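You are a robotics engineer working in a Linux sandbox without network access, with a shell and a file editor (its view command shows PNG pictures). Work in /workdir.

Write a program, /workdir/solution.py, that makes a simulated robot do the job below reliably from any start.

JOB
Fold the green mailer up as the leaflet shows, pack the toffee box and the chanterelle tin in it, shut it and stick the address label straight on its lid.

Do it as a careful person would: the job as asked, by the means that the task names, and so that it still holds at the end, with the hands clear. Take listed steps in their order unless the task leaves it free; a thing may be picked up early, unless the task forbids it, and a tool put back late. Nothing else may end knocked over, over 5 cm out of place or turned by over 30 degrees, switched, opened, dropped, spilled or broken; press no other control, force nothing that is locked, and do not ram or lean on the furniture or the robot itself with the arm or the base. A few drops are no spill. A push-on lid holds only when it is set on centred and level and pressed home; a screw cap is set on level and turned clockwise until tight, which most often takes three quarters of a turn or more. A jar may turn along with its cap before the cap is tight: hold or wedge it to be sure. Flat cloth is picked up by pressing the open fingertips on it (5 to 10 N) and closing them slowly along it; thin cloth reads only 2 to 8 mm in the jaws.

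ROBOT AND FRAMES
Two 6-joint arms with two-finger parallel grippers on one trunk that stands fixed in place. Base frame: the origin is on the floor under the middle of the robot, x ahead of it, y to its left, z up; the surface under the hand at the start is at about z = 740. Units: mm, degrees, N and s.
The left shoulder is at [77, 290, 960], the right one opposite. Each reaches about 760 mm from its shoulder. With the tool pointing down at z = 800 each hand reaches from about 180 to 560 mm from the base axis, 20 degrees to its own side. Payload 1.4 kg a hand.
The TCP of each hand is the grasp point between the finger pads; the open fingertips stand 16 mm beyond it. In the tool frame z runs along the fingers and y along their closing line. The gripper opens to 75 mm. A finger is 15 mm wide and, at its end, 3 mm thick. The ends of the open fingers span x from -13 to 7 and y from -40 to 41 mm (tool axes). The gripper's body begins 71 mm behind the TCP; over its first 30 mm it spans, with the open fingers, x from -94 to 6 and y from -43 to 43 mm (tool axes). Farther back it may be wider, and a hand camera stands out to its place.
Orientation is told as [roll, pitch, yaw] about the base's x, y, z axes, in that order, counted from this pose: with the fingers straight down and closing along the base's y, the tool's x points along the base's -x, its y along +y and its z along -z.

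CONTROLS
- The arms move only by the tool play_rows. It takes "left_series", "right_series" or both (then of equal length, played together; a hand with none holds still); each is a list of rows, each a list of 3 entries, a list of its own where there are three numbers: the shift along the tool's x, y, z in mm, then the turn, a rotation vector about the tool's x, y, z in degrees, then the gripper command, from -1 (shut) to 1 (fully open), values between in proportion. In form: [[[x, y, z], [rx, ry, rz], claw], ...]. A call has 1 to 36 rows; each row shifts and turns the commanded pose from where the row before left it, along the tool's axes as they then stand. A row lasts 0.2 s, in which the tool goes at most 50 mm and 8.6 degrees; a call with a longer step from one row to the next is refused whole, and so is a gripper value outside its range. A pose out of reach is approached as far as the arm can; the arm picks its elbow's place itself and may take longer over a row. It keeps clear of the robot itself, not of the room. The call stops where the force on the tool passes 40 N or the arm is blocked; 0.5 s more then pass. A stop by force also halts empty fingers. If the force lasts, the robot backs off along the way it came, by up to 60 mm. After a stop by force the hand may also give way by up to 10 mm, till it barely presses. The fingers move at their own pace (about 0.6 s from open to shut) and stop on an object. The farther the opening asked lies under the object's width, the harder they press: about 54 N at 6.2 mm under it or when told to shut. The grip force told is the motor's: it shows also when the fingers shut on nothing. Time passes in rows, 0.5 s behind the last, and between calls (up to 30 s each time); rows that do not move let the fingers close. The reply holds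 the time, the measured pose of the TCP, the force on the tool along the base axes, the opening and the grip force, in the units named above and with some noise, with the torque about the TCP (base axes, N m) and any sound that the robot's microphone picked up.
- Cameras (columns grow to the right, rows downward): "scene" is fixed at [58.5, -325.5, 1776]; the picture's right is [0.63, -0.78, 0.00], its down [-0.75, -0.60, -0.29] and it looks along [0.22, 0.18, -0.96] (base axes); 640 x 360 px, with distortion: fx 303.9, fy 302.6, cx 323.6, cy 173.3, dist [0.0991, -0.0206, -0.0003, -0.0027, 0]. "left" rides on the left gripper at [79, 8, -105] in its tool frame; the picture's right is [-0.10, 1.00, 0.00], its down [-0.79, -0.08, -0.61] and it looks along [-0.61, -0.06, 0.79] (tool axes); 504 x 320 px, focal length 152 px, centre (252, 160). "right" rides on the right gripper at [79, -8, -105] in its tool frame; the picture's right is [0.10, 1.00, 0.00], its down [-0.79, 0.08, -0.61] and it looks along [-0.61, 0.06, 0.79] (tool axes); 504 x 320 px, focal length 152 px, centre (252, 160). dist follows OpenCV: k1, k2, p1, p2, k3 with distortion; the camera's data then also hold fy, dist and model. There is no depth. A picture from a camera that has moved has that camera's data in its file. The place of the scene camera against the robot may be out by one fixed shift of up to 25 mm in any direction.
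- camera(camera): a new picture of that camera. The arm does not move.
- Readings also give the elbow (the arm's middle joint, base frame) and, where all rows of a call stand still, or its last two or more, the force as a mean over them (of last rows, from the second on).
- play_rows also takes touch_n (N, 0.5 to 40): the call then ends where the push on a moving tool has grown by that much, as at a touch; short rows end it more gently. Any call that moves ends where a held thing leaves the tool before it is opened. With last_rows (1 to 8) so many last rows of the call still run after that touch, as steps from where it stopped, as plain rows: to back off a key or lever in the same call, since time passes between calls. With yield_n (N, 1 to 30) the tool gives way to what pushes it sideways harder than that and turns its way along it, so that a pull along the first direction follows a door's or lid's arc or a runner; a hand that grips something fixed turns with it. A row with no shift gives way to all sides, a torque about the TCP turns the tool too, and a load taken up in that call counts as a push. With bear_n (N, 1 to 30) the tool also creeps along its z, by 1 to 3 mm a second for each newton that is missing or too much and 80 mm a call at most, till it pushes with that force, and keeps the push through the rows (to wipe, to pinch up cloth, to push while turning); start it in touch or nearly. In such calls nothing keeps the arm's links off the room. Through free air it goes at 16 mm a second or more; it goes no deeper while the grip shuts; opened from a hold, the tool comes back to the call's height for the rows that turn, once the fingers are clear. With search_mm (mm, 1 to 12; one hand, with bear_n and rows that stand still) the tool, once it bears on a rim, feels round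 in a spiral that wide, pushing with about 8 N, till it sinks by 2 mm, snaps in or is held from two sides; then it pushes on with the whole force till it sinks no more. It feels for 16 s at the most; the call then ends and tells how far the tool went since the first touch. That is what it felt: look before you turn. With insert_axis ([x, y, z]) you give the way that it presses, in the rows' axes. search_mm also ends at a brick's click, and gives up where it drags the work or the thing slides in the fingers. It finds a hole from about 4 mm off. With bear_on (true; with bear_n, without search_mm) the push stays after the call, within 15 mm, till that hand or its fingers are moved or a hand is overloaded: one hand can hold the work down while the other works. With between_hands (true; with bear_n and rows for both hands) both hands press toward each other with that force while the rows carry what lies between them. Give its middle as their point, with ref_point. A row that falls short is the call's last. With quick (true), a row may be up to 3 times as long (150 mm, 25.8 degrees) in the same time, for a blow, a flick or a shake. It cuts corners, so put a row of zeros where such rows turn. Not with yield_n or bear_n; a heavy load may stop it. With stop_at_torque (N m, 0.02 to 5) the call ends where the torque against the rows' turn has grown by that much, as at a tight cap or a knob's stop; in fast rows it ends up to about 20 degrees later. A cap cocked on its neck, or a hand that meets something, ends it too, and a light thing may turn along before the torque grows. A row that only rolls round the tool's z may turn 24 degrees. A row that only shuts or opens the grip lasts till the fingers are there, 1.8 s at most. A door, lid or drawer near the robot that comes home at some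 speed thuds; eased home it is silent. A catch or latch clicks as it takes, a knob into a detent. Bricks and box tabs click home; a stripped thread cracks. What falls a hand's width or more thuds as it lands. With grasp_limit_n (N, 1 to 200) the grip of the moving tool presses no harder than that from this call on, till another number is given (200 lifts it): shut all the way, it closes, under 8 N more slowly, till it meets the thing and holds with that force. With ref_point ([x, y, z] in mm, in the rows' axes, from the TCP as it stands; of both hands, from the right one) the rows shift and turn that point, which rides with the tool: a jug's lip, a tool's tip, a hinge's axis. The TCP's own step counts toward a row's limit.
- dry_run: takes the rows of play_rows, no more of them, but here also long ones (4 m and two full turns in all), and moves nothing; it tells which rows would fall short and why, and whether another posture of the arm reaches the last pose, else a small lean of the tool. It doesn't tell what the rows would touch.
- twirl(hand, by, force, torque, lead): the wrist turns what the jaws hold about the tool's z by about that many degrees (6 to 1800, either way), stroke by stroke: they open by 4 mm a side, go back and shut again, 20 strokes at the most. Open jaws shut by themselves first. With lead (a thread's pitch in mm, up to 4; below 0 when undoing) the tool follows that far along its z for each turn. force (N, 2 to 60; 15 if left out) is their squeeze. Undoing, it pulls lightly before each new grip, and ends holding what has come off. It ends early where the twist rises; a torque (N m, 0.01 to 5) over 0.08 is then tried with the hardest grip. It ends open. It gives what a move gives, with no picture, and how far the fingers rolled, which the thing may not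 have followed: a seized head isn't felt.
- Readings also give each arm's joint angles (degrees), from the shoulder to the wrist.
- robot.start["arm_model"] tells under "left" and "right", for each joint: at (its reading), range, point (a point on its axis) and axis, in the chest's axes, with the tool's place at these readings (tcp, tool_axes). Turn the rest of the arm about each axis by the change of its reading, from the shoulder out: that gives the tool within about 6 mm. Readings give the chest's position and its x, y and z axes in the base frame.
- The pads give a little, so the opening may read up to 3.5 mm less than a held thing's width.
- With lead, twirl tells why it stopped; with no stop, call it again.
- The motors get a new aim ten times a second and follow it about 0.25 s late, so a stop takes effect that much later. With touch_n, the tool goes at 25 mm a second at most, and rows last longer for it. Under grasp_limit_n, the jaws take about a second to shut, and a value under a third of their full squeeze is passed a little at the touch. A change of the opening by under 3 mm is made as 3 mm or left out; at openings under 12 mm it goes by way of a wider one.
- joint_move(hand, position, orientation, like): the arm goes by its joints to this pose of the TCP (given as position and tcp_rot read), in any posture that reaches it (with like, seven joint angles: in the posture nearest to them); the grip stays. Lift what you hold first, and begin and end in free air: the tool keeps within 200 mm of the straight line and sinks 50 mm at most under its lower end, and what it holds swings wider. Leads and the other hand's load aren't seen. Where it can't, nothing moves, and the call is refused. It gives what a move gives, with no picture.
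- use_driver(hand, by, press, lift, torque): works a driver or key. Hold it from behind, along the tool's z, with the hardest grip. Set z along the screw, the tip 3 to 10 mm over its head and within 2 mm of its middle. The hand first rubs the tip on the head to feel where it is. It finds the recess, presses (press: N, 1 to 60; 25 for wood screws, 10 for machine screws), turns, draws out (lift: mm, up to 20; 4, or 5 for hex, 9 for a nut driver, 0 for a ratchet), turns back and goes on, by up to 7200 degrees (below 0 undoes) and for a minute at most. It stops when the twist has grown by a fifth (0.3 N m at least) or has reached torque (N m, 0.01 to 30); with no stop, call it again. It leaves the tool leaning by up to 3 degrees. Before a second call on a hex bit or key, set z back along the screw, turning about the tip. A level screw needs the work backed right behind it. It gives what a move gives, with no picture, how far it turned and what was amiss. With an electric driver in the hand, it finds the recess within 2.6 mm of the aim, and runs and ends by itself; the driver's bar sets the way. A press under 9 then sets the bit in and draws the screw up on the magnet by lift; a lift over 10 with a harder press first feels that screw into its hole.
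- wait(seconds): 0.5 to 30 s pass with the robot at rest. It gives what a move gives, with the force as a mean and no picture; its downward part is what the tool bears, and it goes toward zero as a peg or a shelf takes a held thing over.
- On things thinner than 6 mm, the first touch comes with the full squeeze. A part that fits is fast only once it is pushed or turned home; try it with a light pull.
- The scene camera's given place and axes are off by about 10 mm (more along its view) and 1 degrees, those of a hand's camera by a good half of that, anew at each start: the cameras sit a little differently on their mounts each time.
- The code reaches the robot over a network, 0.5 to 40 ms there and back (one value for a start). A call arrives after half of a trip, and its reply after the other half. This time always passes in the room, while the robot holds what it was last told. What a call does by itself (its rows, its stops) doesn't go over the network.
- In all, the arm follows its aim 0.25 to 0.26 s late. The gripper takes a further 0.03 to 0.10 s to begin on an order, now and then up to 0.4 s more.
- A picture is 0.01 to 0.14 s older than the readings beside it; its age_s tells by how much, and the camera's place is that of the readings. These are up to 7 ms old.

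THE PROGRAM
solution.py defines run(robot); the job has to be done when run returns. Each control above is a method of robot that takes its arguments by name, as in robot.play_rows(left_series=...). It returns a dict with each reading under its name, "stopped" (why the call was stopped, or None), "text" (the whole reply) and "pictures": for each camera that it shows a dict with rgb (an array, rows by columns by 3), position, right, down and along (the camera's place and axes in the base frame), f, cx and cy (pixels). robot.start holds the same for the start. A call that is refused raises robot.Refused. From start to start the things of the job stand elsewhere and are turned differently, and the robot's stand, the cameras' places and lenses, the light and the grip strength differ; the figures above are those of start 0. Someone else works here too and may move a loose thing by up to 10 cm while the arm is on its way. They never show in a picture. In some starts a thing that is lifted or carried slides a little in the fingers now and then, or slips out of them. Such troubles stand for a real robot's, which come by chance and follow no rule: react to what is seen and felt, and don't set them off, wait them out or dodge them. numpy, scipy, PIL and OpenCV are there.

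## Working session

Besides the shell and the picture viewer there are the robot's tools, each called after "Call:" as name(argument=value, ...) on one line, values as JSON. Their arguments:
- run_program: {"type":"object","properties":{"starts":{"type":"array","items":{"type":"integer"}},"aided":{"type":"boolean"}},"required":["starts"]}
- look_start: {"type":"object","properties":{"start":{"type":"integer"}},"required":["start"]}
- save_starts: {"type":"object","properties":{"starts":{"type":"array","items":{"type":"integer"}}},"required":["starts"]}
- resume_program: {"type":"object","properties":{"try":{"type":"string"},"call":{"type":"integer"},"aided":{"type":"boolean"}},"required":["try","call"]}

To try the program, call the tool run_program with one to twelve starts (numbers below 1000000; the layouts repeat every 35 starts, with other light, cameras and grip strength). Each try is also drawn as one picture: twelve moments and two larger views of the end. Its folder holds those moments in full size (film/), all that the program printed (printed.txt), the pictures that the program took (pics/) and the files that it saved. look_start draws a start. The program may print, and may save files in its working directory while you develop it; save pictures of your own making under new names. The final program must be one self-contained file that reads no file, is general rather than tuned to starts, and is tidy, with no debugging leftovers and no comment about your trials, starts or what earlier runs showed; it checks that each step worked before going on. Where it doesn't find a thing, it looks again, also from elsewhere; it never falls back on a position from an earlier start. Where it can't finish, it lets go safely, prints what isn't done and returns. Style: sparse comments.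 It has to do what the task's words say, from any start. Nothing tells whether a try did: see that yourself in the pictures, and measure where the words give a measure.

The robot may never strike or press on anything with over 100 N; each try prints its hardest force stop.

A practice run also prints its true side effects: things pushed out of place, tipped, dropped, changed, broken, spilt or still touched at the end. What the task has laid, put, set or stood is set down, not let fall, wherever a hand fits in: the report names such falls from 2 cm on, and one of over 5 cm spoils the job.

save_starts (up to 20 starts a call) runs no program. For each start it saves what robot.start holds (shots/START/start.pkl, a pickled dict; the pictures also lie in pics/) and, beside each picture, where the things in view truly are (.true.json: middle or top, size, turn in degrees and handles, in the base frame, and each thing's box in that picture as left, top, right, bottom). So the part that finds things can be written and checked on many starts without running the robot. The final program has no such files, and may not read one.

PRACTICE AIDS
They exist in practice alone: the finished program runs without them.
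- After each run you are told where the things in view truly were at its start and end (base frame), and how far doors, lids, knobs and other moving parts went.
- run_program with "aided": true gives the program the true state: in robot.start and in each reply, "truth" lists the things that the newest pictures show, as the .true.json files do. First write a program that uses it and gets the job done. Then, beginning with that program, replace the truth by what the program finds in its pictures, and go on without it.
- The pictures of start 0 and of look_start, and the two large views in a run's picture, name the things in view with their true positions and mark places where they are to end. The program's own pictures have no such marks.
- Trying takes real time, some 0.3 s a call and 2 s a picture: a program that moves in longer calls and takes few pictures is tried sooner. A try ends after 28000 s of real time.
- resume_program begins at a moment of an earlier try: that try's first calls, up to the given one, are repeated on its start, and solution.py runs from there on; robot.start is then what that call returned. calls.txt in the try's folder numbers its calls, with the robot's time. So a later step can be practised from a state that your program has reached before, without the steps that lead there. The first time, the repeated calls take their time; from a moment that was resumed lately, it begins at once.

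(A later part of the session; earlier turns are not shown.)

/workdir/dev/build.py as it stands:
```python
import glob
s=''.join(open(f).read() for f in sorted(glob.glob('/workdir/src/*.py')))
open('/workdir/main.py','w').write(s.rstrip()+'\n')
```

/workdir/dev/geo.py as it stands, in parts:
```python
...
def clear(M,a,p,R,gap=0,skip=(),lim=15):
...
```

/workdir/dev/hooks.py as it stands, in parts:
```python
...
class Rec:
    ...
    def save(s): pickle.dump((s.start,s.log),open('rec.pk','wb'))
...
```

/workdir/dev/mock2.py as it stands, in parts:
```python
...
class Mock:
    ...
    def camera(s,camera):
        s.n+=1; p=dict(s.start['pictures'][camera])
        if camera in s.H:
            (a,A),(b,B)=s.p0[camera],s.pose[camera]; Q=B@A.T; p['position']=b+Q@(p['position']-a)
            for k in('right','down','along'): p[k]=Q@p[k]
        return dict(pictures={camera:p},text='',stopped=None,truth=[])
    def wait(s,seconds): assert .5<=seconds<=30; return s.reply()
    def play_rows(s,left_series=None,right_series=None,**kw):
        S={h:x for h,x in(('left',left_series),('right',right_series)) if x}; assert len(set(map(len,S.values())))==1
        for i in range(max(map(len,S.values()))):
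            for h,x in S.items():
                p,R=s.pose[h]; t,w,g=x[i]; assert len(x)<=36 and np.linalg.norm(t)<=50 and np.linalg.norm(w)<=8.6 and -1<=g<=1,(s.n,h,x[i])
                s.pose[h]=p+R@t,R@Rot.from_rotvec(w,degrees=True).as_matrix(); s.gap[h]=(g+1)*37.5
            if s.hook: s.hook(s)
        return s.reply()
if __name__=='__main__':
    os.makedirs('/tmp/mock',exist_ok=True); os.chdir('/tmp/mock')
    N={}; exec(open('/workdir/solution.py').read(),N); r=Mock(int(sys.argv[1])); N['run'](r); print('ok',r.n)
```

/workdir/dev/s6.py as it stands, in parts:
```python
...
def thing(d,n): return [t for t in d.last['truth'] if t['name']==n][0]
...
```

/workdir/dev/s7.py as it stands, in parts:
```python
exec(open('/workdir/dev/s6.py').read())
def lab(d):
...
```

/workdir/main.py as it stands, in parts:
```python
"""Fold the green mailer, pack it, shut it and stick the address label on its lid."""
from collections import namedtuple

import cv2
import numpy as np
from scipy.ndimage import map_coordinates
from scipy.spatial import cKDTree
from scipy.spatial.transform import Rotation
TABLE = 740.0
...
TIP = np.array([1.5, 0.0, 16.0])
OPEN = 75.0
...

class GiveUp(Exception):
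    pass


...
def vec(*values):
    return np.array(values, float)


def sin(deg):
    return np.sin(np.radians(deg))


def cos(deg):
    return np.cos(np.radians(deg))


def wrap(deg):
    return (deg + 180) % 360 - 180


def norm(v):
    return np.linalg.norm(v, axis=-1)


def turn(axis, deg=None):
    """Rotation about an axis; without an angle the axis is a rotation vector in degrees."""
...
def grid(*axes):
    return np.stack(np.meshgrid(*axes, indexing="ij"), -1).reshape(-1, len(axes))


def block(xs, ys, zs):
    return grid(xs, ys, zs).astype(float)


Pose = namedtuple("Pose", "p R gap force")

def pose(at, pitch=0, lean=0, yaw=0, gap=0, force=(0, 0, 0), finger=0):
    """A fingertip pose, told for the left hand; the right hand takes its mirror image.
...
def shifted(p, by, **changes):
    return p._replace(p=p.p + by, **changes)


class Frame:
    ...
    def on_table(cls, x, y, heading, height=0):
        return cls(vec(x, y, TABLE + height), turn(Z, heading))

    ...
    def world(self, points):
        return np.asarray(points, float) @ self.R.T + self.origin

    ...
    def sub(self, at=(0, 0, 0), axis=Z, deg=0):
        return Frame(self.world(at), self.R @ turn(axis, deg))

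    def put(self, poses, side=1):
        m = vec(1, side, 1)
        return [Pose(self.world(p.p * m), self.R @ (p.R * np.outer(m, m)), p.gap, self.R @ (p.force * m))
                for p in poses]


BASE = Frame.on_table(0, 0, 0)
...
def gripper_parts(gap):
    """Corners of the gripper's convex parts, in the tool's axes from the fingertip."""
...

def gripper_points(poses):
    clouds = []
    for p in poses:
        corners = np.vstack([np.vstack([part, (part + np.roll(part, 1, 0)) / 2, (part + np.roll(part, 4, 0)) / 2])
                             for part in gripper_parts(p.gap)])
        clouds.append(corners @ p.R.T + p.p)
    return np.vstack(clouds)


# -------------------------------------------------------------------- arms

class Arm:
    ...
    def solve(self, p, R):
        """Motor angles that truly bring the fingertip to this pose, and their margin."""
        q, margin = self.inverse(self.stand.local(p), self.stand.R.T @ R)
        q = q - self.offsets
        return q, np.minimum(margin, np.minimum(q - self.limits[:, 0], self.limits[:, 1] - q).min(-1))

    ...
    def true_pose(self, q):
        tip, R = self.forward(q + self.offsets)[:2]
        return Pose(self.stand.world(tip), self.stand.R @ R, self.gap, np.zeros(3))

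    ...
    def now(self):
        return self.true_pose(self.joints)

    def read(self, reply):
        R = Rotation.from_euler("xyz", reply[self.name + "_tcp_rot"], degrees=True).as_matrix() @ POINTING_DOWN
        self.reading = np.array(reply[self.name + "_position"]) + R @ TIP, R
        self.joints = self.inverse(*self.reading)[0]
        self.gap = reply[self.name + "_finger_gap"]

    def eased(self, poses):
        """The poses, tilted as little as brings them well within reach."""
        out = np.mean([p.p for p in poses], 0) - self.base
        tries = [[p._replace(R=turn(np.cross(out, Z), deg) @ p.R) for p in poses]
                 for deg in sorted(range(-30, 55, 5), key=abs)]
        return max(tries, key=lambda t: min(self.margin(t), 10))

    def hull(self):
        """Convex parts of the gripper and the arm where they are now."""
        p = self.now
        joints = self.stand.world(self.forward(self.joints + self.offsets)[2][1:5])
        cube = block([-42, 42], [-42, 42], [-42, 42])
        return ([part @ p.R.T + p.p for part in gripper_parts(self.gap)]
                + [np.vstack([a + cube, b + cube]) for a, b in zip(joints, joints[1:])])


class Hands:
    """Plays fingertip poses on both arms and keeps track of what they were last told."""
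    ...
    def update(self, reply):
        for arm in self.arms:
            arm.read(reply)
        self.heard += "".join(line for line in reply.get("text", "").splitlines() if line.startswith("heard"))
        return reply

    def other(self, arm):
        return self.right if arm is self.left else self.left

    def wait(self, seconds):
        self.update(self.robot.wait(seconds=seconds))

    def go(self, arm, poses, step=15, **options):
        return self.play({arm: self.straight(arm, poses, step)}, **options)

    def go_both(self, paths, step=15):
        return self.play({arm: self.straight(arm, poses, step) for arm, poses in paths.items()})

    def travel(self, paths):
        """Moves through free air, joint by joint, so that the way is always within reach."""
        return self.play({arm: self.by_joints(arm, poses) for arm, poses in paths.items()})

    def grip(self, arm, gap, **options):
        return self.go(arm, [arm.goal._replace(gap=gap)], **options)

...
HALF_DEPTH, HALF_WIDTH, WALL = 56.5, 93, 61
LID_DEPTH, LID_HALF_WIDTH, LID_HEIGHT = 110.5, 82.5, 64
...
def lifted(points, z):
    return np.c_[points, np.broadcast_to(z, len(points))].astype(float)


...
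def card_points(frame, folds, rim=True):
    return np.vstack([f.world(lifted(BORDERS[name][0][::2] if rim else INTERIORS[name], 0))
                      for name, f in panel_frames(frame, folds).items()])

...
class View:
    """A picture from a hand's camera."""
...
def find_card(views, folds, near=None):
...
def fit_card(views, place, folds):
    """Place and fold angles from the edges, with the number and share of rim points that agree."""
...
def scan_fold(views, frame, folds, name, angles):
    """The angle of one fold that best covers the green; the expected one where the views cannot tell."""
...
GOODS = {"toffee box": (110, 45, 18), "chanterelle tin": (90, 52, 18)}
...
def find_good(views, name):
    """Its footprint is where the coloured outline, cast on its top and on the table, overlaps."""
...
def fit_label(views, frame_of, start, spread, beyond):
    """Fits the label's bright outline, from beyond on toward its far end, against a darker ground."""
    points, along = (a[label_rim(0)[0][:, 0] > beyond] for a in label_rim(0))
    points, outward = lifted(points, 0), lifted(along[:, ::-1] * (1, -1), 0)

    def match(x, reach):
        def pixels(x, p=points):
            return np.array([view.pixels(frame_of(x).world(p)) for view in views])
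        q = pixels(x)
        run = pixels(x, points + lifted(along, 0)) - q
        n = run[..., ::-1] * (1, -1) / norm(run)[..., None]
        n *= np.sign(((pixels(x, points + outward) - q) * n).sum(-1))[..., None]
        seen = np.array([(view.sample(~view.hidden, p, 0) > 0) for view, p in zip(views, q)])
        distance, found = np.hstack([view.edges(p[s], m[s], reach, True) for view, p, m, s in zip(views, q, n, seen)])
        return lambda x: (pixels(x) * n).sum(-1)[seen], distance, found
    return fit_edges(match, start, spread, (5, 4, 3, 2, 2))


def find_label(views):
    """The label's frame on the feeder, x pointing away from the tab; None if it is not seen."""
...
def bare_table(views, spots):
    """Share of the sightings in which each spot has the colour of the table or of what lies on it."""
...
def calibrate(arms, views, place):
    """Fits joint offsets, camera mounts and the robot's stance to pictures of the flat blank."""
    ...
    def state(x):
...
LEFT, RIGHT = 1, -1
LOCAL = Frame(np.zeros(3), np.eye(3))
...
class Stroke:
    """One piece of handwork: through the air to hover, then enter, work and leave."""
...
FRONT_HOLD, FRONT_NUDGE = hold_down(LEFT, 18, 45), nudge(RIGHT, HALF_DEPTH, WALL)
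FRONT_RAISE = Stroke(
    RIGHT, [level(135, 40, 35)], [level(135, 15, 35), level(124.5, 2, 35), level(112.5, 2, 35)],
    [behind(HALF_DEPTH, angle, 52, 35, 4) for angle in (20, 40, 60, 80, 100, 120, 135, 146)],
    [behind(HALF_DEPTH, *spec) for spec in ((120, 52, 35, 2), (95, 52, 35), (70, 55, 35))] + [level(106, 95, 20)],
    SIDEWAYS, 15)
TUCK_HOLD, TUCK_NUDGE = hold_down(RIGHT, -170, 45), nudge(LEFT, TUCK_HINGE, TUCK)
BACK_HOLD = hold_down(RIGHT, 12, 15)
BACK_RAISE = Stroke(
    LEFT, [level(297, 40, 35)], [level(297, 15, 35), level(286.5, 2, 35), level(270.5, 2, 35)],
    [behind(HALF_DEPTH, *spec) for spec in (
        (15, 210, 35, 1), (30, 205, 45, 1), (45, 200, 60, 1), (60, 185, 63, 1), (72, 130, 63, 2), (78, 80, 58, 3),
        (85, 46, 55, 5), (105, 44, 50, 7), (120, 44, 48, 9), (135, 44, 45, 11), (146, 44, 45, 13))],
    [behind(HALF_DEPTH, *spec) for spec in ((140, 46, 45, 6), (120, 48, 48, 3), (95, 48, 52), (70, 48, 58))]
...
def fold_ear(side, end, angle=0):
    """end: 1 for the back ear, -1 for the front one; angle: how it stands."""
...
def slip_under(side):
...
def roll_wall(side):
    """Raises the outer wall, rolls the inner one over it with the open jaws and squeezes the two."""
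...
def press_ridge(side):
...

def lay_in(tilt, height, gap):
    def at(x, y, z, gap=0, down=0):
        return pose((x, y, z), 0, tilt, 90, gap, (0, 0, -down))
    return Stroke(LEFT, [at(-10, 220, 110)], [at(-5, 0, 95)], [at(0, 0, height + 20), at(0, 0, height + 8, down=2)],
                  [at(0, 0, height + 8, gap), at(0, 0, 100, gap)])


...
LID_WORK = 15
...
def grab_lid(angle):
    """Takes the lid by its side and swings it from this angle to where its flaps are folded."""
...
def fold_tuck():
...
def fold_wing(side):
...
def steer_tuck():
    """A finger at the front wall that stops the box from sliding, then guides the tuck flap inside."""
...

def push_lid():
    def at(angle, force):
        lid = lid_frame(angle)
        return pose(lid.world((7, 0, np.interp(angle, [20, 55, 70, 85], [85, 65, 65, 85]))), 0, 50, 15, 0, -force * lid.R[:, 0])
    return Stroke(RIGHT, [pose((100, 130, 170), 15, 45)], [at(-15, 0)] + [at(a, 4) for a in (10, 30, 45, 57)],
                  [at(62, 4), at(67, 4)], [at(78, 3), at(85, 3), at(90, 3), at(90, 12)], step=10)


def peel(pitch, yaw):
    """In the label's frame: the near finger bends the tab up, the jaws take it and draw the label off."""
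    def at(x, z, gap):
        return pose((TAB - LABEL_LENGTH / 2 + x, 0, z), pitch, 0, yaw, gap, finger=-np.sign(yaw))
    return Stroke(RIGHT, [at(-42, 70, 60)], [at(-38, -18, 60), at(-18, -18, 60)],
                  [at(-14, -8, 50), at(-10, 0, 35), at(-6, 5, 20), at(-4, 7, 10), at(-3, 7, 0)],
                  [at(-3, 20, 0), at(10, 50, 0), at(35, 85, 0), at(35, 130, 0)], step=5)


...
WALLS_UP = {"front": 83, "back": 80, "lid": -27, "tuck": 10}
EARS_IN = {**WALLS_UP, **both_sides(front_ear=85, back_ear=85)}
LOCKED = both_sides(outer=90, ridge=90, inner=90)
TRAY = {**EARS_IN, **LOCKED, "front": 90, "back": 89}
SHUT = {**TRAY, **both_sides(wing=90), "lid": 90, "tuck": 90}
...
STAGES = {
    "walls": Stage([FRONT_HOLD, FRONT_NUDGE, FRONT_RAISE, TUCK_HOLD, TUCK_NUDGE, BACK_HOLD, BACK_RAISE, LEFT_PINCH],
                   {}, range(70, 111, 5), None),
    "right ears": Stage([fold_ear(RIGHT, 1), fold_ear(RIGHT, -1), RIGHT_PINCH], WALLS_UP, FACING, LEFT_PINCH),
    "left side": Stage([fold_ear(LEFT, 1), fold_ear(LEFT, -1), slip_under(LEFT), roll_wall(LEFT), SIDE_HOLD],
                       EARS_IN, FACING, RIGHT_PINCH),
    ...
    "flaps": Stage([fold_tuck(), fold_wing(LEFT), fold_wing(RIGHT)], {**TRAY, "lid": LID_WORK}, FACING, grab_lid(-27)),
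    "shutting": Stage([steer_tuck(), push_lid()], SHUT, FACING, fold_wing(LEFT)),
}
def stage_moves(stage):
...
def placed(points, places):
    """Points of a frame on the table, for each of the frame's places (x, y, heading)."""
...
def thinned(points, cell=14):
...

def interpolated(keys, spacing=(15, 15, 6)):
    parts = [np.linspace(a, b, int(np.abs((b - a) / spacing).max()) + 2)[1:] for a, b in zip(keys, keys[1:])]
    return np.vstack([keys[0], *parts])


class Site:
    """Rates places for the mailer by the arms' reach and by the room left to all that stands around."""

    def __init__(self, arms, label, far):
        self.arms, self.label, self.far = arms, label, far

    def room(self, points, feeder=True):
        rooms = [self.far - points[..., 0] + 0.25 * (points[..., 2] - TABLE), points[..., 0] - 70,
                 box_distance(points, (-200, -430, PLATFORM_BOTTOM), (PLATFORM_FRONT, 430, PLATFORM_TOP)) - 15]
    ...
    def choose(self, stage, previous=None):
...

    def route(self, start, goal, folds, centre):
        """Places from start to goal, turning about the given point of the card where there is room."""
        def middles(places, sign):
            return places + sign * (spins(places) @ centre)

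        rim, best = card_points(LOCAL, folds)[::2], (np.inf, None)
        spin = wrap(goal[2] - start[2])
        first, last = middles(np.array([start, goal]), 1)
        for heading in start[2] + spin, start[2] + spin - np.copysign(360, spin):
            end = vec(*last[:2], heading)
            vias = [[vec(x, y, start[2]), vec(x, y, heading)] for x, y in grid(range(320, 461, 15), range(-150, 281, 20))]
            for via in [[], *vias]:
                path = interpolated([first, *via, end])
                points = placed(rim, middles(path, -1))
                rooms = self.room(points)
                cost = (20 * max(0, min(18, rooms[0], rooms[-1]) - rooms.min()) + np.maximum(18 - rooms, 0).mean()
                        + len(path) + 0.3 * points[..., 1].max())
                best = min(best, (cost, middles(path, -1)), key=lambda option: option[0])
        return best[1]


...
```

```bash
cd /workdir; git mv src/e_job.py src/e_bench.py 2>/dev/null || mv src/e_job.py src/e_bench.py
cat > src/e_bench.py <<'E'
# ------------------------------------------------ looking and getting about

SURVEY = [pose(*spec, gap=OPEN) for spec in (
    ((300, 140, 220), 0, 0, 0), ((290, 300, 190), -5, 0, 0), ((420, 360, 170), 0, 0, -30),
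    ((470, 300, 160), 10, -15, 45), ((480, 230, 140), 25, 10, 100), ((420, 280, 130), 0, 48, 88),
    ((330, 220, 130), 5, 40, 20), ((420, 130, 140), 40, 10, 10), ((330, 170, 150), 0, 0, 45))]
WATCH = [((-70, 210, 170), 0, 10, 60), ((-110, 150, 210), 0, 0, 20), ((0, 250, 150), 0, 25, 85)]
FEEDER = block(np.linspace(-57, 87, 9), np.linspace(-60, 60, 7), [0, -25, -50])


def near(place, other, mm, deg):
    return norm(place[:2] - other[:2]) < mm and abs(wrap(place[2] - other[2])) < deg


def good_points(name, frame):
    length, width, height = GOODS[name]
    return frame.world(block(np.linspace(-0.5, 0.5, 7) * length, np.linspace(-0.5, 0.5, 4) * width, [height]))


class Bench:
    """Knows where things are and moves the hands among them."""

    def __init__(self, robot):
        self.hands = Hands(robot)
        self.arms = {arm.side: arm for arm in self.hands.arms}
        self.mailer = self.label = self.site = None
        self.folds, self.goods = {}, {}
        self.holds = {}  # side: the stroke by which that hand holds the mailer
        self.loads = {}  # side: the poses that would put back what that hand carries

    def views(self):
        return [View(self.hands, arm) for arm in self.hands.arms]

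    def tour(self, poses):
        views = []
        for p in poses:
            self.hands.travel({arm: BASE.put([p], arm.side) for arm in self.hands.arms})
            views += self.views()
        return views

    def look(self, scans):
        """Measures the mailer from where the hands are. scans: folds that may stand anywhere in a range."""
        views, place = self.views(), self.mailer.place
        for _ in range(2):
            place, folds, count, share = fit_card(views, place, self.folds)
            for name, angles in scans.items():
                folds[name] = scan_fold(views, Frame.on_table(*place), {name: 0, **folds}, name, angles)
            if scans:
                place, folds, count, share = fit_card(views, place, folds)
            if count > 40 and share > 0.6:
                self.mailer, self.folds = Frame.on_table(*place), folds
                return True
            place = find_card(views, self.folds, self.mailer.place)
        return False

    def locate(self, **scans):
        """Looks, and if need be looks again from elsewhere; False if the hands had to move for that."""
        scans = {name.replace("_", " "): angles for name, angles in scans.items()}
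        if self.look(scans):
            return True
        for spot in WATCH:
            for side in set(self.arms) - set(self.holds):
                self.stand_by(side, spot)
            if self.look(scans):
                return False
        raise Setback("the mailer is not to be seen as it should be")

    def obstacles(self, side):
        return np.vstack([gripper_points([self.arms[-side].now]), self.label.world(FEEDER),
                          card_points(self.mailer, self.folds), card_points(self.mailer, self.folds, rim=False),
                          *(good_points(*good) for good in self.goods.items())])

    def fly(self, side, goal):
        """Takes a hand through the air to a pose, by a way that passes everything."""
        arm, points = self.arms[side], self.obstacles(side)
        start = arm.now._replace(gap=arm.goal.gap)
        goal = goal._replace(gap=0) if side in self.loads else goal
        below = 25 * (side in self.loads)

        def room(p):
            corners = gripper_points([p])
            return min(clearance(p, points), corners[:, 2].min() - TABLE, self.site.room(corners, feeder=False) + 10)

        def raised(p, height, back=0):
            p = shifted(p, -back * p.R[:, 2])
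            return arm.eased([shifted(p, Z * max(0, TABLE + height - p.p[2]))])[0]

        aside = self.watch_pose(side, WATCH[0])._replace(gap=start.gap)
        ways = [[goal]] + [[raised(start, height, back), *via, raised(goal, height, back), goal]
                           for via in ([], [aside]) for back in (0, 70) for height in (110, 170, 260)]
        needed, rated = min(20 + below, room(start), room(goal)) - 4, []
        for way in ways:
            rated.append(min(map(room, arm.sweep([start, *way]))))
            if rated[-1] >= needed:
                break
        if arm.margin([goal]) < 0 or not self.hands.travel({arm: ways[np.argmax(rated)]}):
            raise Setback(f"the {arm.name} hand did not get to its place")

    def watch_pose(self, side, spot):
        (dx, dy, z), *angles = spot
        x, y, _ = self.mailer.origin
        at = np.clip(x + dx, 270, 430), max(side * y + dy, 20), z
        return self.arms[side].eased(BASE.put([pose(at, *angles, gap=OPEN)], side))[0]

    def stand_by(self, side, spot=WATCH[0]):
        self.fly(side, self.watch_pose(side, spot))

    def approach(self, stroke):
        """Hovers for a stroke till the mailer is seen from there where it was expected."""
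        for _ in range(4):
            expected = self.mailer.place
            self.fly(stroke.side, self.mailer.put(stroke.hover)[0])
            if self.locate() and near(self.mailer.place, expected, 20, 8):
                return
        raise Setback("the mailer does not stay in place")

    def play(self, stroke, *parts, frame=None):
        arm = self.arms[stroke.side]
        if not self.hands.go(arm, (frame or self.mailer).put(sum(parts, [])), stroke.step):
            raise Setback(f"the {arm.name} hand was stopped")

    def perform(self, stroke, seconds):
        self.approach(stroke)
        self.play(stroke, stroke.hover, stroke.enter, stroke.work)
        self.hands.wait(seconds)
        self.play(stroke, stroke.leave)

    def hold(self, stroke, thickness=None):
        if self.holds.get(stroke.side) is stroke:
            return
        self.release(stroke.side)
        self.approach(stroke)
        self.play(stroke, stroke.hover, stroke.enter, stroke.work)
        self.holds[stroke.side] = stroke
        if thickness and not thickness[0] < self.arms[stroke.side].gap < thickness[1]:
            raise Setback("the jaws missed the card")

    def release(self, side):
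        if side in self.holds:
            stroke = self.holds.pop(side)
            self.play(stroke, stroke.leave)

    def carry(self, side, place):
        """Slides the mailer over the table in the hand that pinches it."""
        if near(self.mailer.place, place, 8, 3):
            return
        held, start = self.holds[side].work[-1], self.mailer.place
        way = interpolated([start, vec(*place[:2], start[2] + wrap(place[2] - start[2]))], (15, 15, 5))
        poses = [Frame.on_table(*p).put([held._replace(force=-3 * Z)])[0] for p in way[1:]]
        self.mailer = Frame.on_table(*place)
        if not self.hands.go(self.arms[side], poses + self.mailer.put([held])):
            self.mailer = Frame.on_table(*way[np.argmin(norm([p.p - self.arms[side].now.p for p in poses]))])
            raise Setback("the mailer could not be moved on")

    def drag(self, place, centre, radius):
        """Slides the mailer under two fingertips that press on either side of a point of it."""
        def tips(side, leg, height=0, down=0):
            angles = 90 + leg[:, 2] - (leg[0, 2] + leg[-1, 2]) / 2
            points = placed(centre[None], leg)[:, 0] + side * radius * np.c_[cos(angles), sin(angles), 0 * angles]
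            upright = BASE.put([pose((0, 0, 0), 0, 35, force=(0, 0, -down))], side)[0]
            return [self.arms[side].eased([upright._replace(p=p + Z * height)])[0] for p in points]

        def together(poses_of, step):
            if not self.hands.go_both({arm: poses_of(side) for side, arm in self.arms.items()}, step):
                raise Setback("the mailer could not be dragged")

        for _ in range(9):
            if near(self.mailer.place, place, 12, 4):
                return
            route = self.site.route(self.mailer.place, place, self.folds, centre, self.goods.values())
            spun = np.abs(route[:, 2] - route[0, 2])
            leg = route[spun <= spun[-1] / np.ceil(spun[-1] / 70 + 1e-6) + 3]
            for side in sorted(self.arms, key=lambda side: side * (tips(side, leg)[0].p - self.arms[side].now.p)[1], reverse=True):
                self.fly(side, tips(side, leg, 55)[0])
            if not (self.locate() and near(self.mailer.place, leg[0], 15, 6)):
                continue
            leg[0] += (*(self.mailer.place - leg[0])[:2], wrap(self.mailer.heading - leg[0, 2]))
            together(lambda side: [tips(side, leg, 12)[0], tips(side, leg, down=8)[0]], 8)
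            together(lambda side: tips(side, leg, down=8), 12)
            together(lambda side: [tips(side, leg, 8)[-1], tips(side, leg, 70)[-1]], 12)
            self.mailer = Frame.on_table(*leg[-1])
            self.locate()
        raise Setback("the mailer does not get to its place")

    def withdraw(self):
        """Lets go of the mailer, puts back what is carried and takes both hands clear."""
        for side, arm in self.arms.items():
            if side in self.loads:
                continue
            here = arm.now._replace(gap=min(arm.gap + 25, OPEN) if arm.gap > 1 else 0)
            self.hands.go(arm, [here])
            self.hands.go(arm, arm.eased([shifted(here, 15 * Z - 60 * here.R[:, 2])]))
        self.holds = {}
        for side, poses in list(self.loads.items()):
            self.fly(side, poses[0])
            self.hands.go(self.arms[side], poses, 10)
            del self.loads[side]
        for side in self.arms:
            self.stand_by(side)


E
cat > src/f_job.py <<'E'
# ----------------------------------------------------------------- the job

HAND = {LEFT: "left", RIGHT: "right"}
BLANK_MIDDLE, LID_MIDDLE = vec(45, 0, 3), vec(0, 0, LID_HEIGHT)
ONE_PLY, TWO_PLY = (0.8, 6), (4, 14)
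SPOTS = lifted(grid(np.arange(180, 620, 15), np.arange(60, 780, 15)), TABLE)


def expect(condition, trouble):
    if not condition:
        raise Setback(trouble)


class Job(Bench):
    def steps(self):
        return [("find the mailer, the goods and the label", self.survey),
                ("make room for folding", self.make_room),
                ("raise the front wall", self.raise_front),
                ("raise the back wall", self.raise_back),
                ("fold the right ears in", lambda: self.fold_ears(RIGHT)),
                ("fold the left ears in", lambda: self.fold_ears(LEFT)),
                ("fold the left side wall", lambda: self.fold_side(LEFT)),
                ("fold the right side wall", lambda: self.fold_side(RIGHT)),
                *((f"pack the {name}", lambda name=name: self.pack(name)) for name in GOODS),
                ("fold the lid's flaps", self.fold_flaps),
                ("shut the lid", self.shut),
                ("stick the label on", self.stick_label)]

    def attempt(self, step):
        for again in range(5):
            try:
                if again and self.site:
                    self.withdraw()
                    self.locate()
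                step()
                return True
            except Setback as trouble:
                print(f"Setback: {trouble}.")
        return False

    def survey(self):
        views = self.tour(SURVEY)
        place, share = calibrate(self.hands.arms, views, find_card(views[:4], {}))
        expect(share > 0.7, "the flat mailer was not found")
        self.mailer = Frame.on_table(*place)
        self.label = find_label(views[1:8:2]) or find_label(views[1::2])
        self.goods = {name: find_good(views, name) for name in GOODS}
        expect(self.label and all(self.goods.values()), "the label or one of the goods was not found")
        self.table = cKDTree(SPOTS[bare_table(views, SPOTS) < 0.6])
        site = Site(self.arms, self.label, max(600, card_points(self.mailer, {})[:, 0].max() + 20))
        self.places, place = {}, None
        for name, stage in STAGES.items():
            self.places[name] = place = site.choose(stage, place)
        self.site = site

    # The goods

    def see_good(self, name):
        """Finds one of the goods anew with the left hand's camera."""
        arm = self.arms[LEFT]
        found = find_good([View(self.hands, arm)], name)
        for spot in [] if found else [self.above(self.goods[name].origin - 60 * X, 170), *BASE.put(SURVEY[1:5])]:
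            self.fly(LEFT, spot)
            found = find_good([View(self.hands, arm)], name)
            if found:
                break
        expect(found, f"the {name} is not to be seen")
        moved = norm(found.origin - self.goods[name].origin)
        self.goods[name] = found
        return moved < 20

    def above(self, point, height, down=0):
        return self.arms[LEFT].eased(BASE.put([pose((*point[:2], height), force=(0, 0, -down))]))[0]

    def grasp(self, name):
        """The frame and tilt to take one of the goods by, or None if it lies out of reach."""
        arm, box, options = self.arms[LEFT], Frame.on_table(*self.places["packing"]), []
        around = np.vstack([good_points(*good) for good in self.goods.items() if good[0] != name] + [BASE.origin])
        for frame in (self.goods[name].sub(deg=deg) for deg in (90, -90)):
            for tilt in range(0, 41, 5):
                poses = frame.put(pick_up(tilt, OPEN).poses)
                margin = min(arm.margin(poses + box.put(lay_in(tilt, 3, OPEN).poses)),
                             self.site.room(gripper_points(poses)), *(clearance(p, around) for p in poses))
                options.append((min(margin, 12) - abs(tilt - 15) / 20, frame, tilt))
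        score, *best = max(options, key=lambda option: option[0])
        return best if score > 3 else None

    def parking(self, name, busy):
        """The best spot to slide one of the goods to, and how bad it is."""
        here, spots = self.goods[name].origin, SPOTS[:, :2]
        others = [good_points(*good) for good in self.goods.items() if good[0] != name]
        in_way = cKDTree(np.vstack(others + [card_points(self.mailer, self.folds)])[:, :2])
        ways = here[:2] + (spots - here[:2]) * np.linspace(0, 1, 12)[:, None, None]
        passing = in_way.query(ways)[0]
        reach = norm(spots - self.arms[LEFT].base[:2])
        lack = [90 - busy.query(spots)[0], 75 - self.table.query(SPOTS)[0], 90 - passing[-1],
                (min(60, passing[0, 0]) - passing.min(0)) / 2, reach - 420, 250 - reach]
        cost = 10 * np.maximum(lack, 0).sum(0) + norm(spots - here[:2])
        return cost.min(), SPOTS[cost.argmin()]

    def slide(self, name, spot):
        arm, height = self.arms[LEFT], GOODS[name][2]
        self.fly(LEFT, self.above(self.goods[name].origin, 95))
        if self.see_good(name):
            way = np.linspace(self.goods[name].origin, spot, 8)
            self.hands.go(arm, [self.above(way[0], height + 15), self.above(way[0], height, 7)], 8)
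            self.hands.go(arm, [self.above(p, height, 7) for p in way], 12)
            self.hands.go(arm, [self.above(spot, height + 10), self.above(spot, 110)])
            self.goods[name] = Frame(spot, self.goods[name].R)
            self.see_good(name)

    def arrange(self, points):
        """Slides the goods clear of these points and to where they can be taken."""
        busy = cKDTree(points[:, :2])
        for _ in range(6):
            moves = [(*self.parking(name, busy), name) for name, frame in self.goods.items()
                     if busy.query(good_points(name, frame)[:, :2])[0].min() < 18 or not self.grasp(name)]
            if not moves:
                return
            _, spot, name = min(moves, key=lambda move: move[0])
            if norm(spot - self.goods[name].origin) < 20:
                return
            self.slide(name, spot)

    def make_room(self):
        route = self.site.route(self.mailer.place, self.places["walls"], {}, BLANK_MIDDLE)
        points = [placed(card_points(LOCAL, {}), route).reshape(-1, 3)]
        for name in list(STAGES)[:5]:
            cloud = self.site.cloud(stage_moves(STAGES[name]), STAGES[name].folds)
            points.append(placed(cloud[cloud[:, 2] < 35], self.places[name][None])[0])
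        self.stand_by(RIGHT)
        self.arrange(thinned(np.vstack(points)))

    def pack(self, name):
        arm, (length, width, _) = self.arms[LEFT], GOODS[name]
        height = 3 + sum(size[2] for other, size in GOODS.items() if other not in self.goods)
        if LEFT in self.holds or not near(self.mailer.place, self.places["packing"], 25, 8):
            self.take_to("packing", TWO_PLY)
            self.release(LEFT)
        for _ in range(4):
            if not self.grasp(name):
                self.arrange(card_points(self.mailer, self.folds))
            expect(self.grasp(name), f"the {name} is out of reach")
            frame, tilt = self.grasp(name)
            self.fly(LEFT, frame.put(pick_up(tilt, OPEN).hover)[0])
            if self.see_good(name) and self.grasp(name) and abs(wrap(self.grasp(name)[0].heading - frame.heading)) < 25:
                break
        frame, pick, lay = self.grasp(name)[0], pick_up(tilt, OPEN), lay_in(tilt, height, width + 10)
        self.play(pick, pick.hover, pick.enter, frame=frame)
        self.hands.grip(arm, 0, grasp_limit_n=20)
        self.hands.wait(1)
        expect(abs(arm.gap - width + 1.5) < 5, f"the jaws missed the {name}")
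        self.loads[LEFT] = frame.put(pick.leave + pick.work + pick.enter[::-1] + pick.hover)
        lying = self.goods.pop(name)
        try:
            self.play(pick, pick.leave, frame=frame)
            self.approach(lay)
            expect(arm.gap > width - 8, f"the {name} slipped out")
            self.play(lay, lay.hover, lay.enter, lay.work)
        except Setback:
            self.goods[name] = lying
            raise
        del self.loads[LEFT]
        self.hands.grip(arm, width + 10, grasp_limit_n=200)
        self.play(lay, lay.leave)

    # The mailer

    def take_to(self, stage, thickness):
        carrier = STAGES[stage].carrier
        if self.holds.get(carrier.side) is not carrier:
            self.release(-carrier.side)
            self.stand_by(-carrier.side)
            self.hold(carrier, thickness)
        elif not near(self.mailer.place, self.places[stage], 8, 3):
            self.make_way(-carrier.side, self.places[stage])
        if not near(self.mailer.place, self.places[stage], 8, 3):
            self.make_way(-carrier.side, self.places[stage])
            self.carry(carrier.side, self.places[stage])

    def make_way(self, side, place):
        here = self.mailer
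        y = max(here.origin[1], place[1], key=lambda y: side * y)
        self.fly(side, self.watch_pose(side, ((-70, 210 + side * (y - here.origin[1]), 190), 0, 10, 60)))

    def lift_flap(self, stroke):
        """Nudges a flap till the fingertip stays on its edge all the way up."""
        arm = self.arms[stroke.side]
        for _ in range(4):
            self.approach(stroke)
            self.play(stroke, stroke.hover, stroke.enter, stroke.work)
            if abs(self.mailer.local(arm.now.p)[0]) > abs(stroke.work[-1].p[0]) - 7:
                self.hands.wait(3)
                return self.play(stroke, stroke.leave)
            self.play(stroke, stroke.hover)

    def raise_front(self):
        self.drag(self.places["walls"], BLANK_MIDDLE, 70)
        self.stand_by(RIGHT)
        self.hold(FRONT_HOLD)
        self.folds.setdefault("front", 0)
        if self.folds["front"] < 6:
            self.lift_flap(FRONT_NUDGE)
            self.folds["front"] = 8
        self.perform(FRONT_RAISE, 8)
        self.folds["front"] = WALLS_UP["front"]
        self.release(LEFT)
        self.stand_by(LEFT)
        self.locate(front=range(0, 121, 8))
        expect(self.folds["front"] > 70, "the front wall did not stay up")

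    def raise_back(self):
        if not near(self.mailer.place, self.places["walls"], 25, 8):
            self.drag(self.places["walls"], BLANK_MIDDLE, 70)
        self.fly(LEFT, self.mailer.put(TUCK_NUDGE.hover)[0])
        self.hold(TUCK_HOLD)
        self.lift_flap(TUCK_NUDGE)
        self.folds["tuck"] = 8
        self.hold(BACK_HOLD)
        self.perform(BACK_RAISE, 10)
        self.folds.update(back=WALLS_UP["back"], lid=WALLS_UP["lid"])
        self.release(RIGHT)
        self.stand_by(RIGHT)
        self.locate(back=range(0, 121, 8), lid=range(-60, 30, 8))
        expect(self.folds["back"] > 65, "the back wall did not stay up")

    def fold_ears(self, side):
        self.take_to("right ears" if side == RIGHT else "left side", ONE_PLY)
        for end, name in ((1, f"{HAND[side]} back ear"), (-1, f"{HAND[side]} front ear")):
            self.folds.setdefault(name, 0)
            for _ in range(3):
                if self.folds[name] < 60:
                    self.perform(fold_ear(side, end, self.folds[name]), 6)
                    self.folds[name] = EARS_IN[name]
                    self.locate(**{name: range(-50, 121, 10)})
            expect(self.folds[name] > 60, f"the {name} did not stay in")

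    def fold_side(self, side):
        self.take_to(f"{HAND[side]} side", ONE_PLY if side == LEFT else TWO_PLY)
        arm, holder = self.arms[side], self.arms[-side]
        under, roll, ridge = slip_under(side), roll_wall(side), press_ridge(side)
        self.approach(under)
        held, edge = holder.goal, self.mailer.world((0, -side * HALF_WIDTH, 0))
        tip = turn(self.mailer.R[:, 0], side * 5)
        self.hands.go(holder, [Pose(edge + tip @ (held.p - edge), tip @ held.R, 0, 2 * Z)], 5)
        self.play(under, under.hover, under.enter)
        self.hands.go(holder, [held], 5)
        self.hands.heard = ""
        self.play(roll, roll.enter, roll.work)
        for gap in (24, 18, 14, 0):
            self.hands.grip(arm, gap)
        self.hands.wait(1)
        self.hands.go(holder, [held], 5)
        self.play(roll, roll.leave)
        self.folds.update({name: angle for name, angle in LOCKED.items() if name.startswith(HAND[side])})
        self.play(ridge, ridge.poses)
        expect("click" in self.hands.heard, "the wall's tabs did not click home")

    @property
    def lid_angle(self):
        return self.folds["back"] - 90 + self.folds["lid"]

    def fold_flaps(self):
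        self.stand_by(LEFT)
        self.locate(lid=range(-60, 30, 8))
        self.hold(grab_lid(self.lid_angle), ONE_PLY)
        self.folds["lid"] = LID_WORK
        self.carry(RIGHT, self.places["flaps"])
        self.perform(fold_tuck(), 6)
        self.folds["tuck"] = 100
        for side in LEFT, RIGHT:
            self.hold(fold_wing(side))
            self.folds[f"{HAND[side]} wing"] = 170
            self.hands.wait(3)
        self.release(RIGHT)
        self.folds["right wing"] = 100
        self.make_way(RIGHT, self.places["shutting"])
        self.carry(LEFT, self.places["shutting"])
        self.release(LEFT)
        self.folds.update({"left wing": 100, "lid": -5})
        self.stand_by(LEFT)
        self.locate(lid=range(-60, 30, 8), tuck=range(0, 150, 10), left_wing=range(0, 150, 10), right_wing=range(0, 150, 10))

    def shut(self):
        steer, push = steer_tuck(), push_lid(self.lid_angle)
        self.fly(RIGHT, self.mailer.put(push.hover)[0])
        self.approach(steer)
        self.play(steer, steer.hover, steer.enter)
        self.play(push, push.hover, push.enter)
        self.play(steer, steer.work)
        self.play(push, push.work)
        self.play(steer, steer.leave)
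        self.play(push, push.leave)
        self.hands.wait(3)
        self.play(push, [shifted(push.leave[-1], 60 * Z, force=0 * Z)])
        self.folds = dict(SHUT)
        self.stand_by(RIGHT)
        self.locate(lid=range(-20, 95, 6))
        expect(self.lid_angle > 82, "the lid did not stay shut")

    # The label

    def stick_label(self):
        pass


def run(robot):
    job = Job(robot)
    steps = job.steps()
    while steps and job.attempt(steps[0][1]):
        steps.pop(0)
    if job.site:
        job.attempt(job.withdraw)
    print("Not done: " + "; ".join(what for what, _ in steps) + "." if steps else "Done.")
E
python3 - <<'E'
s=open('/workdir/src/a_base.py').read()
s=s.replace('''class GiveUp(Exception):
    pass
''','''class Setback(Exception):
    """Something went wrong; the step may be tried again."""
''')
s=s.replace("from collections import namedtuple\n","from collections import namedtuple\nfrom functools import lru_cache\n")
s=s.replace("from scipy.spatial import cKDTree","from scipy.spatial import ConvexHull, cKDTree")
a=s.index('def gripper_points'); b=s.index('# -------------------------------------------------------------------- arms')
s=s[:a]+'''@lru_cache(maxsize=None)
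def gripper_shape(gap):
    """Points on the gripper, and the faces of each of its parts."""
    parts = gripper_parts(gap)
    points = [(part + np.roll(part, shift, 0)) / 2 for part in parts for shift in (0, 1, 4)]
    return np.vstack(points), [ConvexHull(part).equations for part in parts]


def gripper_points(poses):
    return np.vstack([gripper_shape(round(p.gap))[0] @ p.R.T + p.p for p in poses])


def clearance(p, points):
    """How far the gripper keeps from the points, at least."""
    local = (points - p.p) @ p.R
    local = np.vstack([local[norm(local) < 260], 260 * Z])
    return min((local @ faces[:, :3].T + faces[:, 3]).max(1).min() for faces in gripper_shape(round(p.gap))[1])


'''+s[b:]
s=s.replace('''    def hull(self):''','''    def sweep(self, poses):
        """The poses that the hand passes on its way, joint by joint, through these."""
        angles, gap = [self.solve(p.p, p.R)[0] for p in poses], max(p.gap for p in poses)
        return [self.true_pose(q)._replace(gap=gap) for q in interpolated(angles, (2.5, 2.5, 3, 6, 6, 8))]

    def hull(self):''')
s=s.replace('''Pose = namedtuple(''','''def interpolated(keys, spacing=(15, 15, 6)):
    parts = [np.linspace(a, b, int(np.abs((b - a) / spacing).max()) + 2)[1:] for a, b in zip(keys, keys[1:])]
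    return np.vstack([keys[0], *parts])


Pose = namedtuple(''')
open('/workdir/src/a_base.py','w').write(s)
s=open('/workdir/src/d_plan.py').read()
a=s.index('def interpolated'); b=s.index('class Site')
s=s[:a]+s[b:]
s=s.replace("def route(self, start, goal, folds, centre):","def route(self, start, goal, folds, centre, goods=()):")
s=s.replace('''                rooms = self.room(points)
''','''                rooms = np.min([self.room(points)] + [norm(points - good.origin).min(1) - 55 for good in goods], axis=0)
''')
open('/workdir/src/d_plan.py','w').write(s)
s=open('/workdir/src/c_moves.py').read()
s=s.replace('''def lay_in(''','''def pick_up(tilt, gap):
    """In a frame whose y runs along the thing."""
    def at(z, gap):
        return pose((0, 0, z), 0, tilt, 90, gap)
    return Stroke(LEFT, [at(95, gap)], [at(35, gap), at(8, gap)], [at(8, 0)], [at(110, 0)])


def lay_in(''')
s=s.replace("def push_lid():","def push_lid(angle=-5):").replace("[at(-15, 0)] + [at(a, 4)","[at(min(angle, -3) - 12, 0)] + [at(a, 4)")
open('/workdir/src/c_moves.py','w').write(s)
E
cat > dev/harness.py <<'E'
# dev solution: exec'd from solution.py. Pickles the Job after each step so that resume_program can go on from there.
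import sys,importlib,numpy as np
sys.path.insert(0,'/workdir'); sys.dont_write_bytecode=True
import main; importlib.reload(main)
exec(open('/workdir/dev/hooks.py').read())
from main import *
LOG=open('log.txt','w')
def log(*a): print(*a,file=LOG,flush=True)
def short(n): return ''.join(w[0] for w in n.split()) if ' ' in n else n[:2]
TN={'front':'front wall','back':'back wall','lid':'lid','tuck':'tuck flap'}
for h in('left','right'): TN.update({f'{h} front ear':f'{h} front ear',f'{h} back ear':f'{h} back ear',f'{h} wing':f'{h} lid wing',f'{h} outer':f'{h} outer wall',f'{h} ridge':f'{h} wall top',f'{h} inner':f'{h} inner wall'})
def truth(r):
    m=r.truth.get('green mailer'); return np.array([*m['centre'][:2],wrap(m['yaw']+90)]) if m else np.zeros(3)
def tfolds(r): return ' '.join(f"{short(k)}{r.truth[v]['now']:.0f}" for k,v in TN.items() if v in r.truth and abs(r.truth[v]['now'])>1)
_fit=main.fit_card; FIT=[]
def fit_card2(*a):
    o=_fit(*a); FIT.append(o); return o
main.fit_card=fit_card2
_look=Bench.look
def look(s,scans):
    FIT.clear(); t0=time.time(); before=s.mailer.place; ok=_look(s,scans); r=s.hands.robot; e=s.mailer.place-truth(r); e[2]=wrap(e[2]); d=s.mailer.place-before; d[2]=wrap(d[2])
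    log(f' [{r.n}] look',ok,s.mailer.place.round(),'d',d.round(),'err',e.round(),[(int(f[2]),round(float(f[3]),2)) for f in FIT],
        ' '.join(f"{short(k)}{v:.0f}/{r.truth.get(TN[k],{}).get('now',np.nan):.0f}" for k,v in s.folds.items() if k.split()[-1] not in('ridge','inner')))
    return ok
Bench.look=look
_play=Hands.play
def play(s,paths,**k):
    ok=_play(s,paths,**k); r=s.robot
    for a in paths:
        if np.linalg.norm(a.goal.force)>0 or not ok:
            log(f' [{r.n}]',a.name[0],'' if ok else 'FAILED','off',(a.now.p-a.goal.p).round(1),'F',a.goal.force.round(),'felt',np.round(r.last.get(a.name+'_contact_force',[0])),'gap',a.gap)
    return ok
Hands.play=play
def dev(robot,last=99,state=None):
    if state:
        d=sorted(glob.glob(f'/workdir/runs/{state[0]:03d}_*'+(f'start{state[2]}' if len(state)>2 else '')))[0]
        job,n,tr=pickle.load(open(f'{d}/step{state[1]}.pk','rb')); r=Rec(robot,n); r.truth={**tr,**r.truth}; job.hands.robot=r; first=state[1]+1
        for side,k in job.holds.items():
            for v in vars(main).values():
                if isinstance(v,Stroke) and v.side==k.side and len(v.poses)==len(k.poses) and np.allclose([p.p for p in v.poses],[p.p for p in k.poses]): job.holds[side]=v
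    else: r=Rec(robot); job=Job(r); first=0
    try:
        for i,(what,step) in list(enumerate(job.steps()))[first:last+1]:
            t0=time.time(); log('==',i,what); ok=job.attempt(step)
            print(i,'ok' if ok else 'FAIL',f'@{r.n} {time.time()-t0:.0f}s',tfolds(r) if i>1 else '',flush=True)
            if i==0 and ok: log({k:v.round() for k,v in job.places.items()},'label',job.label.place,{k:v.place for k,v in job.goods.items()},'err',job.mailer.place-truth(r))
            if not ok: break
            job.hands.robot=None; pickle.dump((job,r.n,r.truth),open(f'step{i}.pk','wb')); job.hands.robot=r
        else:
            if last==99: job.withdraw()
    finally: r.save()
E
cat > solution.py <<'E'
exec(open('/workdir/dev/harness.py').read())
def run(robot): dev(robot,last=2)
E
python3 dev/build.py; python3 -m pyflakes main.py 2>/dev/null; cat > /tmp/dry.py <<'E'
# dry run of Job with truth instead of vision
import sys,os,json; os.makedirs('/tmp/mock',exist_ok=True); os.chdir('/tmp/mock'); sys.path.insert(0,'/workdir/dev')
exec(open('/workdir/dev/harness.py').read()); from mock2 import Mock
def dry(st,last=99,first=1):
    r=Rec(Mock(st)); J=Job(r); T={}
    for f in glob.glob(f'/workdir/shots/{st}/pics/*.true.json'):
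        for t in json.load(open(f))['things']: T[t['name']]=t
    l=T['address label']; m=T['green mailer']; J.mailer=Frame.on_table(*m['centre'][:2],m['yaw']+90); J.label=Frame.on_table(*l['centre'][:2],l['yaw']+90,75)
    J.goods={n:Frame.on_table(*T[n]['centre'][:2],T[n]['yaw']) for n in GOODS}
    J.table=cKDTree(SPOTS[(SPOTS[:,0]<230)|(SPOTS[:,1]>l['centre'][1]+820)])
    J.site=Site(J.arms,J.label,max(600,card_points(J.mailer,{})[:,0].max()+20)); f=f'/tmp/mock/plan{st}.pk'
    if os.path.exists(f): J.places=pickle.load(open(f,'rb'))
    else:
        J.places={}; p=None
        for n,s in STAGES.items(): J.places[n]=p=J.site.choose(s,p)
        pickle.dump(J.places,open(f,'wb'))
    J.hands.travel({a:BASE.put(SURVEY[-1:],a.side) for a in J.hands.arms})
    Bench.look=lambda s,scans:True; Job.see_good=lambda s,n:True; Job.see_label=lambda s:True; main.expect=lambda c,t:c or t.startswith(('the jaws','the wall','the label')) or 'slipped' in t or print('EXPECT',t); main.ONE_PLY=main.TWO_PLY=None
    _fly=Bench.fly
    def fly(s,side,goal):
        a=s.arms[side]; pts=s.obstacles(side); tr=[]; r.r.hook=lambda m:tr.append(Pose(m.pose[a.name][0]+m.pose[a.name][1]@TIP,m.pose[a.name][1],m.gap[a.name],None)); n=r.n
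        _fly(s,side,goal); r.r.hook=None; c=[clearance(p,pts) for p in tr]
        if min(c)<8: print(f'   fly {a.name} n={n} rows {len(tr)} c {c[0]:.0f} {min(c):.0f} {c[-1]:.0f} ->',s.mailer.local(goal.p).round())
    J.fly=fly.__get__(J); _sl=J.slide
    def slide(n,spot): print('   slide',n[:3],J.goods[n].origin[:2],spot[:2]); _sl(n,spot)
    J.slide=slide; out=f'{st}:'
    for i,(what,step) in list(enumerate(J.steps()))[first:last+1]:
        t0=time.time()
        try: step()
        except Setback as e: print('  SETBACK',st,what,e); break
        out+=f' {i}@{r.n}/{time.time()-t0:.0f}s'
    print(out,'rows',sum(max(len(k.get('left_series',[])),len(k.get('right_series',[]))) for _,k,_ in r.log),flush=True)
for st in sys.argv[1:]: dry(int(st))
E
python3 /tmp/dry.py 10 0
```

```text
10: 1@2/2s 2@38/7s 3@63/1s 4@76/1s 5@90/1s 6@104/0s 7@124/0s 8@137/1s 9@146/0s 10@166/1s 11@177/0s 12@177/0s rows 1841
   slide tof [475. 174.] [495. 285.]
  SETBACK 0 fold the lid's flaps the right hand did not get to its place
0: 1@6/2s 2@37/4s 3@62/1s 4@75/1s 5@89/1s 6@103/0s 7@123/0s 8@136/1s 9@145/0s rows 1481
```

```bash
cd /workdir; python3 - <<'E'
s=open('src/f_job.py').read()
s=s.replace('''        self.folds.update({name: angle for name, angle in LOCKED.items() if name.startswith(HAND[side])})
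''','''        self.folds.update({name: TRAY[name] for name in TRAY if name.startswith((HAND[side], "front", "back"))})
''')
s=s.replace("for again in range(5):","for again in range(ATTEMPTS):").replace("HAND = {LEFT","ATTEMPTS = 5\nHAND = {LEFT")
open('src/f_job.py','w').write(s)
E
python3 dev/build.py; cat > solution.py <<'E'
exec(open('/workdir/dev/harness.py').read())
main.ATTEMPTS=1
def run(robot): dev(robot,last=11)
E
```

```text
(no output)
```

Call:
run_program(starts=[10], aided=true)

```text
start 10: the program ran to its end; ended at 194 s after 116 calls; force stops 0; side effects: none; picture: runs/066_start10/film.png
truly, at the start (base frame, mm): green mailer middle [448.0, 16.0, 741.0], turned -179.0 degrees; toffee box middle [595.0, 214.0, 749.0], turned -37.0 degrees; green mailer inside top [448.0, 12.0, 743.0], turned -179.0 degrees; chanterelle tin middle [458.0, 313.0, 749.0], turned -46.0 degrees; address label middle [569.0, -438.0, 815.0], turned -77.0 degrees; green mailer right back ear middle [334.0, -70.0, 741.0], turned to 0.0 degrees (shut 90.0, open 0.0); green mailer right lid wing middle [345.0, -158.0, 741.0], turned to 0.0 degrees (shut 90.0, open 0.0); green mailer right outer wall middle [324.0, 15.0, 741.0], turned to -0.0 degrees (shut 90.0, open 0.0); green mailer right wall top middle [290.0, 15.0, 741.0], turned to -0.0 degrees (shut 90.0, open 0.0); green mailer right inner wall middle [256.0, 14.0, 741.0], turned to -0.0 degrees (shut 90.0, open 0.0); green mailer back wall middle [448.0, -71.0, 741.0], turned to -0.0 degrees (shut 90.0, open 0.0); green mailer lid middle [449.0, -156.0, 741.0], turned to -0.0 degrees (shut 90.0, open 0.0); green mailer right front ear middle [332.0, 101.0, 741.0], turned to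 -0.0 degrees (shut 90.0, open 0.0); green mailer tuck flap middle [450.0, -238.0, 741.0], turned to -0.0 degrees (shut 90.0, open 0.0); green mailer front wall middle [447.0, 103.0, 741.0], turned to 0.0 degrees (shut 90.0, open 0.0); green mailer left lid wing middle [554.0, -156.0, 741.0], turned to 0.0 degrees (shut 90.0, open 0.0)
truly, at the end (base frame, mm): green mailer middle [369.0, 9.0, 742.0], turned -142.0 degrees; toffee box middle [595.0, 214.0, 749.0], turned -37.0 degrees; green mailer inside top [372.0, 6.0, 743.0], turned -142.0 degrees; chanterelle tin middle [458.0, 313.0, 749.0], turned -46.0 degrees; address label middle [569.0, -438.0, 815.0], turned -77.0 degrees; green mailer right back ear middle [331.0, -129.0, 742.0], turned to 0.7 degrees (shut 90.0, open 0.0); green mailer right lid wing middle [393.0, -192.0, 742.0], turned to 0.7 degrees (shut 90.0, open 0.0); green mailer right inner wall middle [218.0, -108.0, 742.0], turned to -0.0 degrees (shut 90.0, open 0.0); green mailer left front ear middle [407.0, 147.0, 742.0], turned to 0.3 degrees (shut 90.0, open 0.0); green mailer right wall top middle [244.0, -88.0, 742.0], turned to -0.0 degrees (shut 90.0, open 0.0); green mailer front wall middle [316.0, 77.0, 742.0], turned to 0.4 degrees (shut 90.0, open 0.0); green mailer right outer wall middle [271.0, -67.0, 742.0], turned to 0.0 degrees (shut 90.0, open 0.0); green mailer back wall middle [423.0, -60.0, 742.0], turned to -0.0 degrees (shut 90.0, open 0.0); green mailer lid middle [475.0, -127.0, 742.0], turned to 0.1 degrees (shut 90.0, open 0.0); green mailer left outer wall middle [467.0, 85.0, 742.0], turned to 0.0 degrees (shut 90.0, open 0.0); green mailer right front ear middle [226.0, 6.0, 742.0], turned to 0.0 degrees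 (shut 90.0, open 0.0)
truly, parts that move: green mailer right back ear turns from 90 (shut) to 0 (open) degrees: 0 at the start, 0 to 0.7 on the way, 0.7 at the end; green mailer right lid wing turns from 90 (shut) to 0 (open) degrees: 0 at the start, 0 to 0.7 on the way, 0.7 at the end; green mailer right outer wall turns from 90 (shut) to 0 (open) degrees: -0 at the start, -0 to 0.2 on the way, 0 at the end; green mailer right wall top turns from 90 (shut) to 0 (open) degrees: -0 at the start, -0 to -0 on the way, -0 at the end; green mailer right inner wall turns from 90 (shut) to 0 (open) degrees: -0 at the start, -0 to -0 on the way, -0 at the end; green mailer back wall turns from 90 (shut) to 0 (open) degrees: -0 at the start, -0.1 to -0 on the way, -0 at the end; green mailer lid turns from 90 (shut) to 0 (open) degrees: -0 at the start, -0 to 0.2 on the way, 0.1 at the end; green mailer right front ear turns from 90 (shut) to 0 (open) degrees: -0 at the start, -0 to -0 on the way, 0 at the end
0 ok @27 67s 
1 ok @28 22s 
Setback: the mailer does not get to its place.
2 FAIL @116 283s
```

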